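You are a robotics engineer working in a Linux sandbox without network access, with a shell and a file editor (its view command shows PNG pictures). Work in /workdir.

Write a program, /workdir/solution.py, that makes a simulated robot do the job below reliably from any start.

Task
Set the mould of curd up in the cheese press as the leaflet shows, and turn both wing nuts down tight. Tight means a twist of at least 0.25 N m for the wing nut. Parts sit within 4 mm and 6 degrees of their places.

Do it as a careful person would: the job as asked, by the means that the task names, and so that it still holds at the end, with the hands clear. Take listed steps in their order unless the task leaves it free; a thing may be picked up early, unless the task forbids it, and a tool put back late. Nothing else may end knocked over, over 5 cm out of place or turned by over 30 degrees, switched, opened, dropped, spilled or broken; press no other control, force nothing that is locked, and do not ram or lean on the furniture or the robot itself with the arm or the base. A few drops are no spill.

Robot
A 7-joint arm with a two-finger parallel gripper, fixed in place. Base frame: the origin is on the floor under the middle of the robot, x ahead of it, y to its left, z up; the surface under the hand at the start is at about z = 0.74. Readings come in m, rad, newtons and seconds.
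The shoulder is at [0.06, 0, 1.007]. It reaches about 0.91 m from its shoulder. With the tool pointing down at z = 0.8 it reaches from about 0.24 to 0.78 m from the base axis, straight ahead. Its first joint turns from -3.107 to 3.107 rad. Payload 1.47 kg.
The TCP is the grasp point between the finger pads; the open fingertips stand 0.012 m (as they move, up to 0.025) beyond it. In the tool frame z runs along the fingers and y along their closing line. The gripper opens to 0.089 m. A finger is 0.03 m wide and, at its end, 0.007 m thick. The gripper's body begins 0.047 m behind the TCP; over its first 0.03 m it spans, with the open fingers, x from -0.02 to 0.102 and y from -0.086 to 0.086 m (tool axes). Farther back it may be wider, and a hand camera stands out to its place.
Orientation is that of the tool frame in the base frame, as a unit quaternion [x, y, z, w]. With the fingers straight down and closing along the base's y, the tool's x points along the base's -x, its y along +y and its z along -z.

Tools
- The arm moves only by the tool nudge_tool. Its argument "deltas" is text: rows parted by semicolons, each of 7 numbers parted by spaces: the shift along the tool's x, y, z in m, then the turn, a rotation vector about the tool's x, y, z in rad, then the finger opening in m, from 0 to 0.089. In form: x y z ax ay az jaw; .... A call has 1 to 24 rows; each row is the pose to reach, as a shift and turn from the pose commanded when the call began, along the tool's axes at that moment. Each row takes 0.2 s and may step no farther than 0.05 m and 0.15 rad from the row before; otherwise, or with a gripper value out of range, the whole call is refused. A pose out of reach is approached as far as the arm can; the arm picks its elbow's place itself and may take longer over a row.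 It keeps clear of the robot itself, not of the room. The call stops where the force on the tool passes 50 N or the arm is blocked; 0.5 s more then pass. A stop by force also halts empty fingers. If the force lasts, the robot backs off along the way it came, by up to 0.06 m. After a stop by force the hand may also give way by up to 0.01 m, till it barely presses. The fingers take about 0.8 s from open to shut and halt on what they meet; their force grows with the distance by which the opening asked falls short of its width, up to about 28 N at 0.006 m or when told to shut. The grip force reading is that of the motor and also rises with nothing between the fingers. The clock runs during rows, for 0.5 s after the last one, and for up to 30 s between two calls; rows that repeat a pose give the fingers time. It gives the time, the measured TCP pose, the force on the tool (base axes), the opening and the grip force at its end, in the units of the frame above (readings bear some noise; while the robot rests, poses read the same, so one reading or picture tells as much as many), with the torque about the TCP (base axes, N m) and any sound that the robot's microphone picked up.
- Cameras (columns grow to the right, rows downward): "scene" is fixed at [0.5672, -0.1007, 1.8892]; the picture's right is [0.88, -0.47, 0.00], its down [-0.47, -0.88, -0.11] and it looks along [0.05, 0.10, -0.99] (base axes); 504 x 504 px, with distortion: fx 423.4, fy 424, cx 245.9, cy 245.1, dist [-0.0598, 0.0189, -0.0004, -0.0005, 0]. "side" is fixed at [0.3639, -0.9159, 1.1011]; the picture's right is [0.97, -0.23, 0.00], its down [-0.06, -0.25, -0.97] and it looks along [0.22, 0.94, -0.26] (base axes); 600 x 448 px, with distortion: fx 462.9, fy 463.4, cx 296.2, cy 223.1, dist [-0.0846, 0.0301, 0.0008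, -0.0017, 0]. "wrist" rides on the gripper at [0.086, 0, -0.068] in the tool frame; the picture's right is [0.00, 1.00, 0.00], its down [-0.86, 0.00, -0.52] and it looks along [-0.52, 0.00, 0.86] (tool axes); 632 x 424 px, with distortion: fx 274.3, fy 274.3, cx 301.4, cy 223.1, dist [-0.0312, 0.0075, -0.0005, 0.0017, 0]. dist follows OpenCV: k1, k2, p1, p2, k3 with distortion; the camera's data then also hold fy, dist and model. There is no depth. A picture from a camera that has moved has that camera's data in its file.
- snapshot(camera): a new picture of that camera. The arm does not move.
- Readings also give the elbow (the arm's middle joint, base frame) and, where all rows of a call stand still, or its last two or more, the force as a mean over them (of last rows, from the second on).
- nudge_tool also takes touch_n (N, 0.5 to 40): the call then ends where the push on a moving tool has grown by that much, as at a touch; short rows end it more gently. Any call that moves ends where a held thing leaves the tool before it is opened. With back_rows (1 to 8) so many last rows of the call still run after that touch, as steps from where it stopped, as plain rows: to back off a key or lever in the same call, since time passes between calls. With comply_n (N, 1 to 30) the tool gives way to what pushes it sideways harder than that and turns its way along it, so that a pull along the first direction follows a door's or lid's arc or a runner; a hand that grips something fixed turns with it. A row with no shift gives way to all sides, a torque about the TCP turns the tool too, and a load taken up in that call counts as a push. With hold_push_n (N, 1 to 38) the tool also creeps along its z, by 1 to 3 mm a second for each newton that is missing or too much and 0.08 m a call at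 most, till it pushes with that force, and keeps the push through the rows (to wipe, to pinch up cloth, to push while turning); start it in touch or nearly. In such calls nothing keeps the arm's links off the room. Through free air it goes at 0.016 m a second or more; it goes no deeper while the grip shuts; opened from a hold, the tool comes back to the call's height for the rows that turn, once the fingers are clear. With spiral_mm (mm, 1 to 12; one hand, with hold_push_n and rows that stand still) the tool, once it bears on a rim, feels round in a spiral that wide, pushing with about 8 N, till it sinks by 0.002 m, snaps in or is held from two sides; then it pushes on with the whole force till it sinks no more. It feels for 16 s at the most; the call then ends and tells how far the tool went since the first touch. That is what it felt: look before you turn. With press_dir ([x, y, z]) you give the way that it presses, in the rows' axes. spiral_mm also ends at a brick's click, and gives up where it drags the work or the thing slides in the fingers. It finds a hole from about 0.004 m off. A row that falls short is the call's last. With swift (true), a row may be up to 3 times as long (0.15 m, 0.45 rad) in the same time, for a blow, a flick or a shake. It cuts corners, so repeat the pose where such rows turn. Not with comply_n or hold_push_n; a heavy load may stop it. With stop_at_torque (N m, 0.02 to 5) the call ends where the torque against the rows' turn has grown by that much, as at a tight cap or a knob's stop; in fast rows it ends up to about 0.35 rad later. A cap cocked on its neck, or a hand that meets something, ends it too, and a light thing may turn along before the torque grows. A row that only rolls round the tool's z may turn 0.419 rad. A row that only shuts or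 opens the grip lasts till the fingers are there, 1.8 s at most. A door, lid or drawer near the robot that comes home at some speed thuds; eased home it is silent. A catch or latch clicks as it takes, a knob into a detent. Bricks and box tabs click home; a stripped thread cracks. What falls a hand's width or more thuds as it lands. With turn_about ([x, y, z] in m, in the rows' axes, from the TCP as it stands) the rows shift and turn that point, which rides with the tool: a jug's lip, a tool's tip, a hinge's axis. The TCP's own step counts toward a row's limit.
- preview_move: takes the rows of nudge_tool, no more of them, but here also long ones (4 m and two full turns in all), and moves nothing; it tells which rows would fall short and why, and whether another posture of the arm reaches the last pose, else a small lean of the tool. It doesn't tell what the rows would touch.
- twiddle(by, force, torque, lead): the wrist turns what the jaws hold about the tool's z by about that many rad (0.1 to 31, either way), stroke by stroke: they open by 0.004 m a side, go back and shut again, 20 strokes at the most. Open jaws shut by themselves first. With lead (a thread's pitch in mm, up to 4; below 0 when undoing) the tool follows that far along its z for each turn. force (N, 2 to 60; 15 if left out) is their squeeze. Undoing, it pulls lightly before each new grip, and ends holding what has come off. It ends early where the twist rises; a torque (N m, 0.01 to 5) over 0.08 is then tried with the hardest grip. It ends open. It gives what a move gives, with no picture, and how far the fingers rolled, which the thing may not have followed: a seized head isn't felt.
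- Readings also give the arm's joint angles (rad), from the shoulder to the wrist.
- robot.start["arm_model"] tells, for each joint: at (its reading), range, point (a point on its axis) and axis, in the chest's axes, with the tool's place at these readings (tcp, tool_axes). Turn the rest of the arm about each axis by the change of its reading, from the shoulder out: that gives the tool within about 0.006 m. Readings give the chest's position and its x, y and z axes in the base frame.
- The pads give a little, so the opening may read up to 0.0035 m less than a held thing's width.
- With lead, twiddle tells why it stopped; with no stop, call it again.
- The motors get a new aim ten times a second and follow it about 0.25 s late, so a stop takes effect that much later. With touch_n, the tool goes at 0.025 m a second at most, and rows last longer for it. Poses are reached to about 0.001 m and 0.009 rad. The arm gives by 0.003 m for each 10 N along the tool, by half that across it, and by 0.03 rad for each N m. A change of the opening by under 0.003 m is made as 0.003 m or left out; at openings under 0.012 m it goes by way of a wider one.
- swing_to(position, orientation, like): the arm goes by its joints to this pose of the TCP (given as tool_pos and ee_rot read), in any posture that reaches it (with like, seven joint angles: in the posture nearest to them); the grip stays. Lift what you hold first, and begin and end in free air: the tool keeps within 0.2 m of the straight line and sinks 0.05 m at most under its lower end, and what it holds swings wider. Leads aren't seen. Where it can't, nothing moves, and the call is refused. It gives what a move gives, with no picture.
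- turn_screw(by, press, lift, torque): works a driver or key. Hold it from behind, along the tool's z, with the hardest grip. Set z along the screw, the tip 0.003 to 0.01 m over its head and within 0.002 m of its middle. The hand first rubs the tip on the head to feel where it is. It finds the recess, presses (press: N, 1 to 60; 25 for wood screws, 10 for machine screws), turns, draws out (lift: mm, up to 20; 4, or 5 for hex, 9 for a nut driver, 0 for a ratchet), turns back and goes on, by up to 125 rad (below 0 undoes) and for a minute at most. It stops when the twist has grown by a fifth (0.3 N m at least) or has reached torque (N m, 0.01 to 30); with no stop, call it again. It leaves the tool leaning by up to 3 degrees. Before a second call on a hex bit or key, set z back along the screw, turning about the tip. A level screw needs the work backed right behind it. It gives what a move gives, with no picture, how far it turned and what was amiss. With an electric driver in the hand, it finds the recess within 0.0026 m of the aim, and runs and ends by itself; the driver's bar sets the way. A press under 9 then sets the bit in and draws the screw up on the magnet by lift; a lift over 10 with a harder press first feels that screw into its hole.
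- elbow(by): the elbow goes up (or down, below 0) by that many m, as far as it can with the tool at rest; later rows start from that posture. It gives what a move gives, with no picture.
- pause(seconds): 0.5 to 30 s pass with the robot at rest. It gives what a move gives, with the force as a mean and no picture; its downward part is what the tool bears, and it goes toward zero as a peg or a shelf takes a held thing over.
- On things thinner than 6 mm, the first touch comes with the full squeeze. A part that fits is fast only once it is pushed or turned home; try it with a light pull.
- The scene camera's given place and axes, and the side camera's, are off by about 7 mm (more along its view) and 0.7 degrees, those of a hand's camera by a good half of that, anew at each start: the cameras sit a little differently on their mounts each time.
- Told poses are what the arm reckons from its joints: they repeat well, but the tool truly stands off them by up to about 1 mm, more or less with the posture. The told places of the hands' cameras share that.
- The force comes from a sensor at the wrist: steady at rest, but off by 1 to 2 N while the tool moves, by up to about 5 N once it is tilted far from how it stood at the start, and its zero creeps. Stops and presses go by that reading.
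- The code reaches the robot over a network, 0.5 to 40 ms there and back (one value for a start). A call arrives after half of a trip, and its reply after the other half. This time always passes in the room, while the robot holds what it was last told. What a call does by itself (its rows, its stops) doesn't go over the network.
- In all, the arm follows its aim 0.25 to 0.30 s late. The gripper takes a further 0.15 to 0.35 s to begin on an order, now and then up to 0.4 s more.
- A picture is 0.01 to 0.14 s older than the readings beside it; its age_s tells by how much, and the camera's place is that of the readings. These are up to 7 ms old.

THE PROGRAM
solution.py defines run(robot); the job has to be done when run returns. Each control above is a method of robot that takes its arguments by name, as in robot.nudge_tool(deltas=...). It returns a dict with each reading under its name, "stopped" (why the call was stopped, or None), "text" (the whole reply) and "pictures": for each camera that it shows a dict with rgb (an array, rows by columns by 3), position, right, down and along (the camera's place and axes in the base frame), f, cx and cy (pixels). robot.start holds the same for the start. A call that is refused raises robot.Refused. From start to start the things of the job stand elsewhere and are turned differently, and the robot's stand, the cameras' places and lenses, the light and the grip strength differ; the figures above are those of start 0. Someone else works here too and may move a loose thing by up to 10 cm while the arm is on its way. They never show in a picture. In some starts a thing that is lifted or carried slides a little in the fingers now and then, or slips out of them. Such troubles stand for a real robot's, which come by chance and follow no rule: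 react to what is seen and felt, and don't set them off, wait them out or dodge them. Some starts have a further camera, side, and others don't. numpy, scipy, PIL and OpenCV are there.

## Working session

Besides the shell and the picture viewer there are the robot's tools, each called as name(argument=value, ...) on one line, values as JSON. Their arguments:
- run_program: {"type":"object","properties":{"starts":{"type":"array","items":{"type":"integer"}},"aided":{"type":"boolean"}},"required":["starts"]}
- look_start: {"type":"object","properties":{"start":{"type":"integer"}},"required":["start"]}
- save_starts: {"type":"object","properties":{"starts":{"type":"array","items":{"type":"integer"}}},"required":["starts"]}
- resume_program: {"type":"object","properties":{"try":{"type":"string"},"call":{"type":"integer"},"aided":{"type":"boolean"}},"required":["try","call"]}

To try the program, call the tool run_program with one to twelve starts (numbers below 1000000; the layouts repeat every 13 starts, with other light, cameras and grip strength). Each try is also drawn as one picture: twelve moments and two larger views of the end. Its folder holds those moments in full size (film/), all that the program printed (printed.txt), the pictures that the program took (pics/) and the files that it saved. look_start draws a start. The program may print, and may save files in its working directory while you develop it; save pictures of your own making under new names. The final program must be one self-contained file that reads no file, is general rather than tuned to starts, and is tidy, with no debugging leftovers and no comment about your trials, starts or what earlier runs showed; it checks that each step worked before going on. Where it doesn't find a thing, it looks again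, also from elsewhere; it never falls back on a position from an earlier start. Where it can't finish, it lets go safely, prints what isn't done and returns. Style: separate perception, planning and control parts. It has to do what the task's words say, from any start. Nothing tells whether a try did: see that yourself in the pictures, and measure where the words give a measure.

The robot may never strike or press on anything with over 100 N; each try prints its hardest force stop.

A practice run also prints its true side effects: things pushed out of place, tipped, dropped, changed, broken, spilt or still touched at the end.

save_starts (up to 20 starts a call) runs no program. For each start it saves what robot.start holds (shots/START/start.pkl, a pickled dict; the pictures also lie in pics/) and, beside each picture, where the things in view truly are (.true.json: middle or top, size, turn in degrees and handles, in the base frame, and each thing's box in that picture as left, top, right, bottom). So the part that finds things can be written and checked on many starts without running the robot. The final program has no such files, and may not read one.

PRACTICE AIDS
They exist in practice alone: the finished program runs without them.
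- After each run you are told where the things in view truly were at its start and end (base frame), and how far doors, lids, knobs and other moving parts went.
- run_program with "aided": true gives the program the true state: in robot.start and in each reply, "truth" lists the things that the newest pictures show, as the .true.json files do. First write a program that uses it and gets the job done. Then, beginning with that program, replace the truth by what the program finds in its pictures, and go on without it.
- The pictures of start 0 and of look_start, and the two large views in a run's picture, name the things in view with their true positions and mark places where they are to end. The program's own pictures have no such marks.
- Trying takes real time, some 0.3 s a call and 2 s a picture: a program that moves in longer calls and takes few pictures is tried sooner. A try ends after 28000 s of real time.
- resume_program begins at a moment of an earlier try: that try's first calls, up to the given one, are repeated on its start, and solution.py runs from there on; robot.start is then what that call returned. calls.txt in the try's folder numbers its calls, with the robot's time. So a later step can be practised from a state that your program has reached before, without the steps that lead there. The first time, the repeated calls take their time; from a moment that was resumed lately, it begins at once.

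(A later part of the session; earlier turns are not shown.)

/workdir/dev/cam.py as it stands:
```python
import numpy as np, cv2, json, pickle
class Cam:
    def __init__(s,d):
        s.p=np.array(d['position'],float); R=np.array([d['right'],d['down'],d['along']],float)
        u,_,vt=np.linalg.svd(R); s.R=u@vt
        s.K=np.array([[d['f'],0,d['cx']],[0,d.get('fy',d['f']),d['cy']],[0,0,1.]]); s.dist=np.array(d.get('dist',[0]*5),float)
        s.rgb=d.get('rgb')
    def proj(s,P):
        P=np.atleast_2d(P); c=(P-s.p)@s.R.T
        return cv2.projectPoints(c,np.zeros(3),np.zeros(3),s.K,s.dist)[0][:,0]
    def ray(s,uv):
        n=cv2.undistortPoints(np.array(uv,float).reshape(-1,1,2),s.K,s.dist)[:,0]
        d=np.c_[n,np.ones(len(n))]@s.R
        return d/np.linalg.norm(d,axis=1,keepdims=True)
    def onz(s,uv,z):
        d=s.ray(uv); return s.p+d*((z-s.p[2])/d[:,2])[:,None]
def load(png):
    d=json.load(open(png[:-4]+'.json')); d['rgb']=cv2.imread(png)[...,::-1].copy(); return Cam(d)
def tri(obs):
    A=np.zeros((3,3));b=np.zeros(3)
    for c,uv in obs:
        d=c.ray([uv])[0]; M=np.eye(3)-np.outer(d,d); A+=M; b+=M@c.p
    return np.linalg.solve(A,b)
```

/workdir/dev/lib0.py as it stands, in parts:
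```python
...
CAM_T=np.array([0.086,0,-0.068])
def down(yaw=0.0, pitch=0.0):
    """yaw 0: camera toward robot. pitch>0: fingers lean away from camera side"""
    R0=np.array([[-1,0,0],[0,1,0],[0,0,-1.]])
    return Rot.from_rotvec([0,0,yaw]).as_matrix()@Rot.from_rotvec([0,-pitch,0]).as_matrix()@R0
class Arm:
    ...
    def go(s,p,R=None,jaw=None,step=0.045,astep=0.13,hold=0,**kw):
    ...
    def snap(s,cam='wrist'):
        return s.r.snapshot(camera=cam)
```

run_program(starts=[0], aided=true)

```text
start 0: the program ran to its end; ended at 20 s after 26 calls; force stops 0; side effects: none; picture: runs/002_start0/film.png
truly, at the start (base frame, m): cheese press base middle [0.616, 0.015, 0.864], turned -98.0 degrees; whey cup middle [0.548, 0.225, 0.757], turned -103.0 degrees; whey tray middle [0.714, 0.239, 0.749], turned -101.0 degrees; cheese mould middle [0.688, 0.389, 0.776], turned -111.0 degrees; mould follower middle [0.425, 0.182, 0.758], turned -125.0 degrees; pusher block middle [0.446, 0.338, 0.764], turned -102.0 degrees; press bar middle [0.464, -0.247, 0.748], turned -113.0 degrees; press spring middle [0.697, -0.174, 0.768], turned -82.0 degrees; thrust washer middle [0.659, -0.205, 0.752], turned -82.0 degrees; press bar middle [0.569, -0.237, 0.748], turned -82.0 degrees; press spring middle [0.705, -0.229, 0.768], turned -82.0 degrees; thrust washer middle [0.667, -0.265, 0.752], turned -82.0 degrees; wing nut middle [0.721, -0.312, 0.761], turned -82.0 degrees; wing nut middle [0.681, -0.353, 0.761], turned -82.0 degrees; peg board middle [0.691, -0.261, 0.752], turned -82.0 degrees
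truly, at the end (base frame, m): cheese press base middle [0.616, 0.015, 0.864], turned -98.0 degrees; whey cup middle [0.548, 0.225, 0.757], turned -103.0 degrees; whey tray middle [0.714, 0.239, 0.749], turned -101.0 degrees; cheese mould middle [0.688, 0.389, 0.776], turned -111.0 degrees; mould follower middle [0.425, 0.182, 0.758], turned -125.0 degrees; pusher block middle [0.446, 0.338, 0.764], turned -102.0 degrees; press bar middle [0.464, -0.247, 0.748], turned -113.0 degrees; press spring middle [0.697, -0.174, 0.768], turned -82.0 degrees; thrust washer middle [0.659, -0.205, 0.752], turned -82.0 degrees; press bar middle [0.569, -0.237, 0.748], turned -82.0 degrees; press spring middle [0.705, -0.229, 0.768], turned -82.0 degrees; thrust washer middle [0.667, -0.265, 0.752], turned -82.0 degrees; wing nut middle [0.721, -0.312, 0.761], turned -82.0 degrees; wing nut middle [0.681, -0.353, 0.761], turned -82.0 degrees; peg board middle [0.691, -0.261, 0.752], turned -82.0 degrees; leaflet middle [0.897, -0.245, 0.873], turned -92.0 degrees
/workdir/runs/002_start0 ['.link', 'solution.py', 'printed.txt', 'pics']
clock: 0.8
tool_pos: [0.4603, -0.2218, 1.0695]
ee_rot: [0.0, 1.0, 0.0, 0.0]
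force: [0.1, 0.0, 0.0]
moment: [-0.01, 0.02, 0.0]
finger_gap: 0.0887
gripper_force: 0.1
joint angles: [-0.541, -0.073, 0.033, 1.829, 0.003, 1.386, 2.634]
elbow: [0.0868, -0.014, 1.3031]
joints allow a turn about the tool's z of: [0.349, -5.585]
chest position: [0.0001, 0.0, 1.007]
chest axes: [[1.0, 0.0, 0.0], [0.0, 1.0, 0.0], [0.0, 0.0, 1.0]] dict_keys(['stopped', 'text', 'clock', 'tool_pos', 'ee_rot', 'force', 'moment', 'finger_gap', 'gripper_force', 'joint angles', 'elbow', "joints allow a turn about the tool's z of", 'chest position', 'chest axes', 'truth', 'pictures']) dict_keys([])
[ 0.89442571 -0.39558     1.04598481] [0.7444, -0.3706, 1.0633] None [0.0, 0.0, 0.0]
[ 0.89912571 -0.29568     1.04598481] [0.7458, -0.3693, 1.0626] None [0.1, 0.3, -0.1]
[ 0.90382571 -0.19578     1.04598481] [0.7575, -0.3531, 1.0601] None [0.3, 0.6, 0.3]
[ 0.90852571 -0.09588     1.04598481] [0.799, -0.2787, 1.0546] None [0.0, 0.0, 0.0]
[ 0.86974571 -0.1141      0.97558481] [0.8696, -0.1147, 0.9753] None [-0.2, 0.0, 0.2]
[ 0.86598571 -0.19402     0.97558481] [0.867, -0.1442, 0.9759] None [0.1, 0.4, 0.1]
[ 0.86128571 -0.29392     0.97558481] [0.8643, -0.1559, 0.9748] None [0.2, -0.1, -0.1]
[ 0.85658571 -0.39382     0.97558481] [0.8626, -0.1655, 0.9752] None [-0.1, -0.2, 0.0]
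[ 0.81874571 -0.39206     0.90518481] [0.8462, -0.2393, 0.9509] None [0.0, 0.1, -0.1]
[ 0.82344571 -0.29216     0.90518481] [0.8228, -0.2922, 0.9051] None [-0.1, 0.0, -0.1]
[ 0.82767571 -0.20225     0.90518481] [0.8268, -0.2052, 0.9042] None [-0.3, -0.2, 0.0]
taken dict_keys(['stopped', 'text', 'taken', 'truth', 'pictures'])
would fall short: row 1, 2 (row 1: the arm is stretched; short by 0.131 m and 0.0 rad; no clear posture reaches the last pose from here)
```

```bash
cd /workdir/dev; ls ../runs/002_start0 ../runs/002_start0/pics; cat ../runs/002_start0/calls.txt | cut -c1-200 | head; cat > mos.py <<'E'
from cam import *
import glob
fs=sorted(glob.glob('../runs/002_start0/pics/*wrist.png'))
print(fs)
ims=[cv2.resize(cv2.imread(f)[::-1,::-1],None,fx=1.0,fy=1.0) for f in fs[-12:]]
while len(ims)%3: ims.append(ims[0]*0)
cv2.imwrite('../view/l.png',np.vstack([np.hstack(ims[i:i+3]) for i in range(0,len(ims),3)]))
E
python3 mos.py
```

```text
../runs/002_start0:
calls.txt
film
film.png
pics
printed.txt
solution.py

../runs/002_start0/pics:
000_scene.json
000_scene.png
000_side.json
000_side.png
000_wrist.json
000_wrist.png
004_wrist.json
004_wrist.png
007_wrist.json
007_wrist.png
009_wrist.json
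009_wrist.png
011_wrist.json
011_wrist.png
013_wrist.json
013_wrist.png
015_wrist.json
015_wrist.png
018_wrist.json
018_wrist.png
020_wrist.json
020_wrist.png
022_wrist.json
022_wrist.png
024_wrist.json
024_wrist.png
026_wrist.json
026_wrist.png
1 0.8 s nudge_tool
2 2.3 s nudge_tool
3 4.6 s nudge_tool
4 4.6 s snapshot
5 6.2 s nudge_tool
6 6.2 s snapshot
7 6.9 s nudge_tool
8 6.9 s snapshot
9 8.2 s nudge_tool
10 8.2 s snapshot
['../runs/002_start0/pics/000_wrist.png', '../runs/002_start0/pics/004_wrist.png', '../runs/002_start0/pics/007_wrist.png', '../runs/002_start0/pics/009_wrist.png', '../runs/002_start0/pics/011_wrist.png', '../runs/002_start0/pics/013_wrist.png', '../runs/002_start0/pics/015_wrist.png', '../runs/002_start0/pics/018_wrist.png', '../runs/002_start0/pics/020_wrist.png', '../runs/002_start0/pics/022_wrist.png', '../runs/002_start0/pics/024_wrist.png', '../runs/002_start0/pics/026_wrist.png']
```

View /workdir/view/l.png

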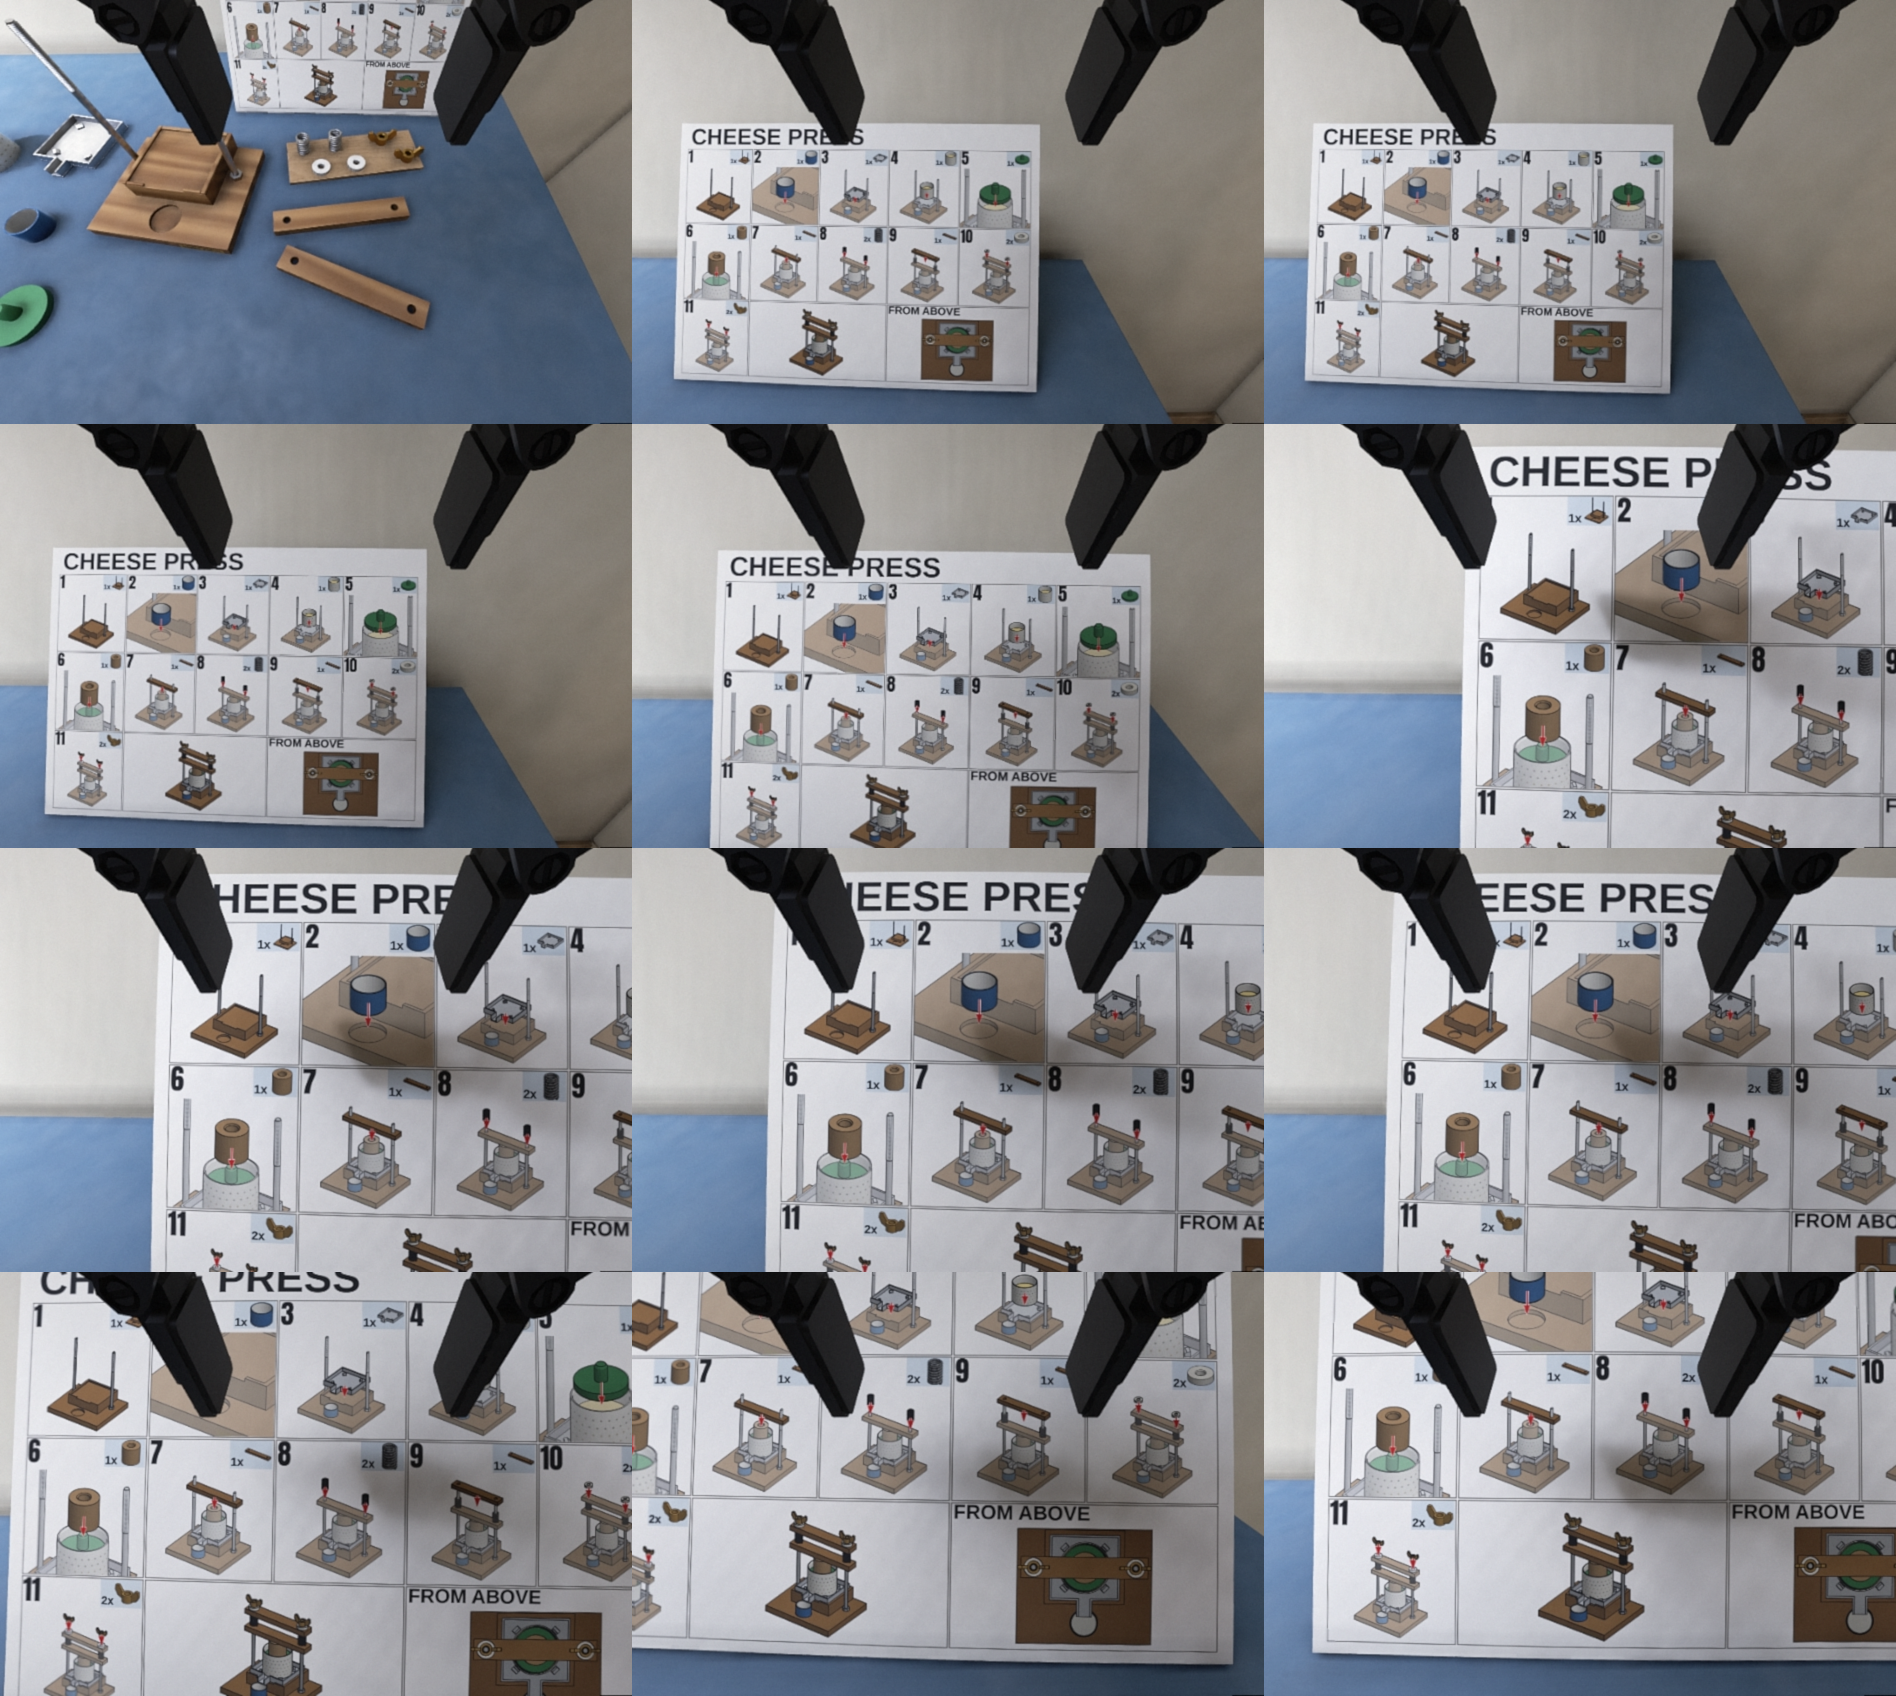

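```bash
cd /workdir/dev; python3 -c "
import cv2,numpy as np
a=cv2.imread('../runs/002_start0/pics/024_wrist.png')[::-1,::-1]
b=cv2.imread('../runs/002_start0/pics/013_wrist.png')[::-1,::-1]
a=cv2.resize(a[80:390,60:600],None,fx=3,fy=3,interpolation=cv2.INTER_CUBIC)
b=cv2.resize(b[70:380,92:632],None,fx=3,fy=3,interpolation=cv2.INTER_CUBIC)
cv2.imwrite('../view/l.png',np.vstack([b,a]))
"
cat > t2.py <<'E'
def lookat(a,c,dist,yaw,pitch,via=True):
    R=down(yaw,pitch); look=R@np.array([-0.52,0,0.855]); p=np.array(c)-look*dist-R@CAM_T
    o=a.go(p,R); print(np.round(p,3),o['tool_pos'],o['stopped'],o['force'],o['joint angles'])
    return a.snap()
def run(robot):
    a=Arm(robot); T={}
    for t in robot.start['truth']: T.setdefault(t['name'],[]).append(t)
    print(robot.start['truth'][0])
    def C(n,i=0): return np.array(T[n][i]['centre'])
    r=np.radians
    def up(): a.go([a.p[0],a.p[1],max(a.p[2],0.95)])
    lookat(a,C('press bar',0),0.2,0,0)
    lookat(a,C('press bar',1),0.2,0,r(-25))
    lookat(a,C('press spring',0),0.17,0,0)
    lookat(a,C('press spring',0),0.16,r(15),r(25))
    lookat(a,C('wing nut',0)*.5+C('wing nut',1)*.5,0.16,r(-10),r(25))
    lookat(a,C('wing nut',0)*.5+C('wing nut',1)*.5,0.16,r(-10),0)
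    lookat(a,C('wing nut',0)*.5+C('wing nut',1)*.5,0.16,r(-70),r(10))
    up(); a.go([0.42,-0.15,0.95],down())
    b=C('cheese press base'); b[2]=0.79
    lookat(a,b,0.3,r(-8),r(20))
    lookat(a,b-[0.04,0,0],0.2,r(-8),r(20))
    a.go([0.42,0,0.95],down()); a.go([0.42,0,1.08])
    lookat(a,b,0.36,r(-8),r(-15))
    a.go([0.42,0,1.08],down())
    b[2]=0.96
    lookat(a,b,0.2,r(-8),r(35))
    a.go([0.42,0.1,1.0],down())
    lookat(a,C('mould follower'),0.17,0,r(20))
    lookat(a,C('whey cup'),0.17,r(20),r(10))
    lookat(a,C('whey cup'),0.17,r(20),r(-20))
    up()
    lookat(a,C('whey tray'),0.2,r(20),r(0))
    lookat(a,C('whey tray'),0.17,r(10),r(25))
    up()
    lookat(a,C('cheese mould'),0.2,r(30),r(10))
    lookat(a,C('cheese mould'),0.2,r(30),r(35))
    up()
    lookat(a,C('pusher block'),0.17,r(30),r(20))
    lookat(a,C('pusher block'),0.18,r(30),r(-25))
    up()
E
cat lib0.py t2.py > ../solution.py
```

```text
(no output)
```

View /workdir/view/l.png

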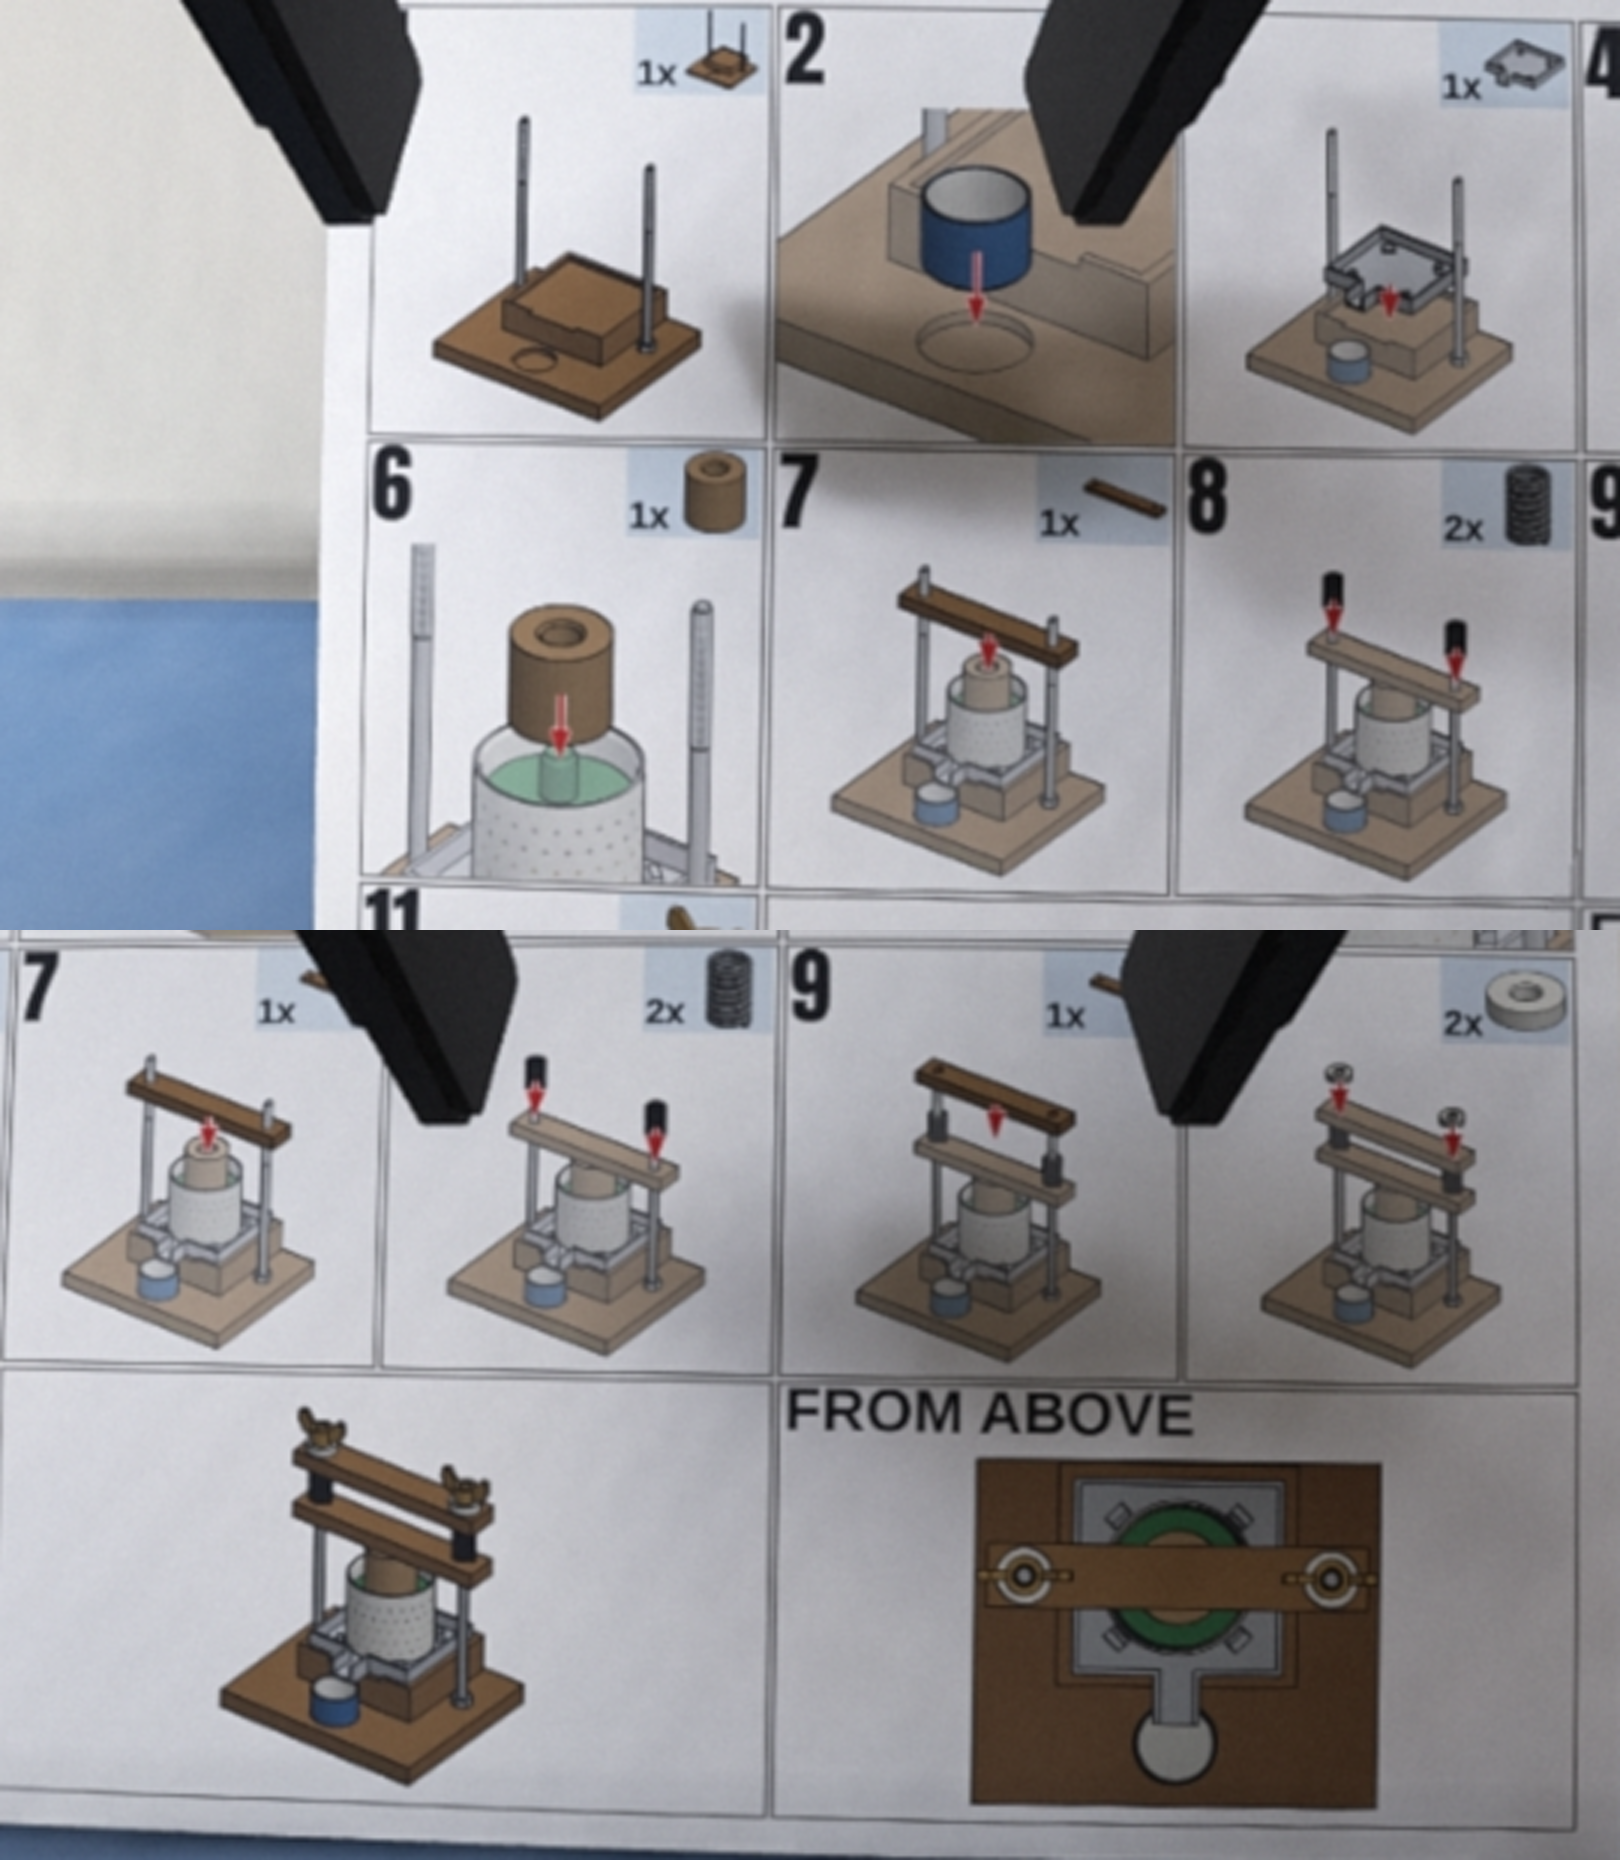

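run_program(starts=[0], aided=true)

```text
start 0: the program ran to its end; ended at 50 s after 50 calls; force stops 0; side effects: none; picture: runs/003_start0/film.png
truly, at the start (base frame, m): cheese press base middle [0.616, 0.015, 0.864], turned -98.0 degrees; whey cup middle [0.548, 0.225, 0.757], turned -103.0 degrees; whey tray middle [0.714, 0.239, 0.749], turned -101.0 degrees; cheese mould middle [0.688, 0.389, 0.776], turned -111.0 degrees; mould follower middle [0.425, 0.182, 0.758], turned -125.0 degrees; pusher block middle [0.446, 0.338, 0.764], turned -102.0 degrees; press bar middle [0.464, -0.247, 0.748], turned -113.0 degrees; press spring middle [0.697, -0.174, 0.768], turned -82.0 degrees; thrust washer middle [0.659, -0.205, 0.752], turned -82.0 degrees; press bar middle [0.569, -0.237, 0.748], turned -82.0 degrees; press spring middle [0.705, -0.229, 0.768], turned -82.0 degrees; thrust washer middle [0.667, -0.265, 0.752], turned -82.0 degrees; wing nut middle [0.721, -0.312, 0.761], turned -82.0 degrees; wing nut middle [0.681, -0.353, 0.761], turned -82.0 degrees; peg board middle [0.691, -0.261, 0.752], turned -82.0 degrees
truly, at the end (base frame, m): cheese press base middle [0.616, 0.015, 0.864], turned -98.0 degrees; whey cup middle [0.548, 0.225, 0.757], turned -103.0 degrees; whey tray middle [0.714, 0.239, 0.749], turned -101.0 degrees; cheese mould middle [0.688, 0.389, 0.776], turned -111.0 degrees; mould follower middle [0.425, 0.182, 0.758], turned -125.0 degrees; pusher block middle [0.446, 0.338, 0.764], turned -102.0 degrees; press bar middle [0.464, -0.247, 0.748], turned -113.0 degrees; press spring middle [0.697, -0.174, 0.768], turned -82.0 degrees; thrust washer middle [0.659, -0.205, 0.752], turned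 -82.0 degrees; press bar middle [0.569, -0.237, 0.748], turned -82.0 degrees; press spring middle [0.705, -0.229, 0.768], turned -82.0 degrees; thrust washer middle [0.667, -0.265, 0.752], turned -82.0 degrees; wing nut middle [0.721, -0.312, 0.761], turned -82.0 degrees; wing nut middle [0.681, -0.353, 0.761], turned -82.0 degrees
e', 'centre': [0.616, 0.015, 0.864], 'size': [0.216, 0.184, 0.247], 'yaw': -98.0, 'tilt': 0, 'foot_top_z': [0.74, 0.987]}
[ 0.446 -0.247  0.851] [0.4458, -0.2476, 0.8504] None [0.5, -0.3, -0.3] [-0.559, 0.129, -0.012, 2.248, 0.003, 0.766, 2.569]
[ 0.596 -0.237  0.849] [0.596, -0.2366, 0.85] None [0.5, -0.3, 0.1] [-0.34, 0.911, -0.021, 0.998, -0.136, 1.642, 2.806]
[ 0.695 -0.174  0.845] [0.695, -0.1738, 0.8466] None [0.2, 0.0, 0.1] [-0.33, 0.773, 0.091, 1.272, -0.065, 1.098, 2.904]
[ 0.671 -0.181  0.832] [0.6712, -0.1803, 0.831] None [0.0, -0.1, 0.0] [-0.649, 0.553, 0.354, 1.88, 0.183, 0.387, 2.342]
[ 0.675 -0.328  0.825] [0.6752, -0.3273, 0.8242] None [0.2, 0.3, 0.0] [-0.618, 0.695, 0.129, 1.639, 0.183, 0.405, 2.625]
[ 0.704 -0.333  0.83 ] [0.7006, -0.3332, 0.8291] None [0.2, -0.1, -0.2] [-0.414, 1.312, -0.363, 0.372, 0.349, 1.475, 2.777]
[ 0.698 -0.324  0.829] [0.7026, -0.3322, 0.8294] None [-0.2, 0.2, 0.0] [-0.456, 1.445, -0.428, 0.117, 0.407, 1.555, 3.061]
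[0.487 0.033 0.943] [0.4864, 0.0336, 0.9432] None [0.1, 0.1, -0.3] [-0.716, -0.464, 0.819, 2.546, 0.438, 0.613, 3.063]
[0.524 0.022 0.881] [0.5242, 0.0225, 0.8804] None [0.1, 0.2, 0.4] [-1.237, -0.243, 1.339, 2.501, 0.403, 0.387, 3.061]
[0.581 0.02  1.048] [0.58, 0.0204, 1.0452] None [-0.1, 0.5, -0.4] [-2.417, -0.656, 1.997, 1.218, 0.545, 1.876, 2.967]
[0.543 0.025 1.034] [0.5422, 0.0237, 1.0332] None [0.1, 0.0, 0.1] [-1.223, -0.922, 1.087, 2.363, 1.093, 0.852, 2.606]
[0.396 0.182 0.83 ] [0.3993, 0.1706, 0.8543] None [0.3, 0.0, -0.1] [-1.023, -2.014, 1.269, 2.63, 1.677, 1.831, 2.744]
[0.533 0.22  0.833] [0.5328, 0.2193, 0.8333] None [0.0, 0.2, 0.4] [-1.475, -1.593, 1.405, 2.072, 1.63, 1.602, 2.396]
[0.571 0.233 0.831] [0.5709, 0.2335, 0.8305] None [0.5, 0.3, 0.3] [-2.011, -1.47, 1.485, 1.243, 1.33, 1.988, 2.627]
[0.697 0.233 0.852] [0.6972, 0.2321, 0.8513] None [-0.1, 0.0, 0.2] [-2.22, -1.44, 1.499, 1.019, 1.497, 1.702, 2.688]
[0.68  0.233 0.818] [0.6804, 0.2332, 0.8186] None [0.1, 0.2, 0.3] [-1.749, -1.599, 1.531, 1.719, 1.806, 1.234, 2.611]
[0.657 0.371 0.874] [0.6576, 0.3717, 0.8749] None [0.2, 0.2, 0.1] [-1.932, -1.445, 1.463, 1.148, 1.58, 1.562, 2.669]
[0.624 0.352 0.85 ] [0.6238, 0.3517, 0.85] None [0.0, 0.2, -0.2] [-1.48, -1.56, 1.541, 1.857, 1.984, 1.15, 2.332]
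[0.421 0.324 0.836] [0.4207, 0.3238, 0.8357] None [-0.5, 0.2, -0.1] [-0.991, -0.579, 1.806, 2.388, 1.07, 0.473, 2.632]
[0.471 0.353 0.845] [0.4724, 0.3533, 0.8446] None [0.3, -0.2, 0.5] [-1.883, -1.0, 2.152, 1.253, 0.716, 1.723, 2.911]
```

```bash
cd /workdir/dev; cat > sheet.py <<'E'
import cv2,numpy as np,sys,glob
def sheet(fs,out,cols=3,scale=1.0,flip=False,crop=None):
    ims=[]
    for f in fs:
        im=cv2.imread(f) if isinstance(f,str) else f
        if crop: im=im[crop[1]:crop[3],crop[0]:crop[2]]
        if flip: im=im[::-1,::-1]
        im=cv2.resize(im,None,fx=scale,fy=scale,interpolation=cv2.INTER_CUBIC if scale>1 else cv2.INTER_AREA)
        if isinstance(f,str): cv2.putText(im,f.split('/')[-1][:-4],(5,18),0,0.6,(0,255,255),2)
        ims.append(im)
    h=max(i.shape[0] for i in ims); w=max(i.shape[1] for i in ims)
    ims=[cv2.copyMakeBorder(i,0,h-i.shape[0],0,w-i.shape[1],0) for i in ims]
    while len(ims)%cols: ims.append(ims[0]*0)
    cv2.imwrite(out,np.vstack([np.hstack(ims[i:i+cols]) for i in range(0,len(ims),cols)]))
E
python3 -c "
from sheet import *
fs=sorted(glob.glob('../runs/003_start0/pics/*wrist.png'))[1:]
sheet(fs[:11],'../view/a.png',flip=True); sheet(fs[11:],'../view/b.png',flip=True)"
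```

```text
(no output)
```

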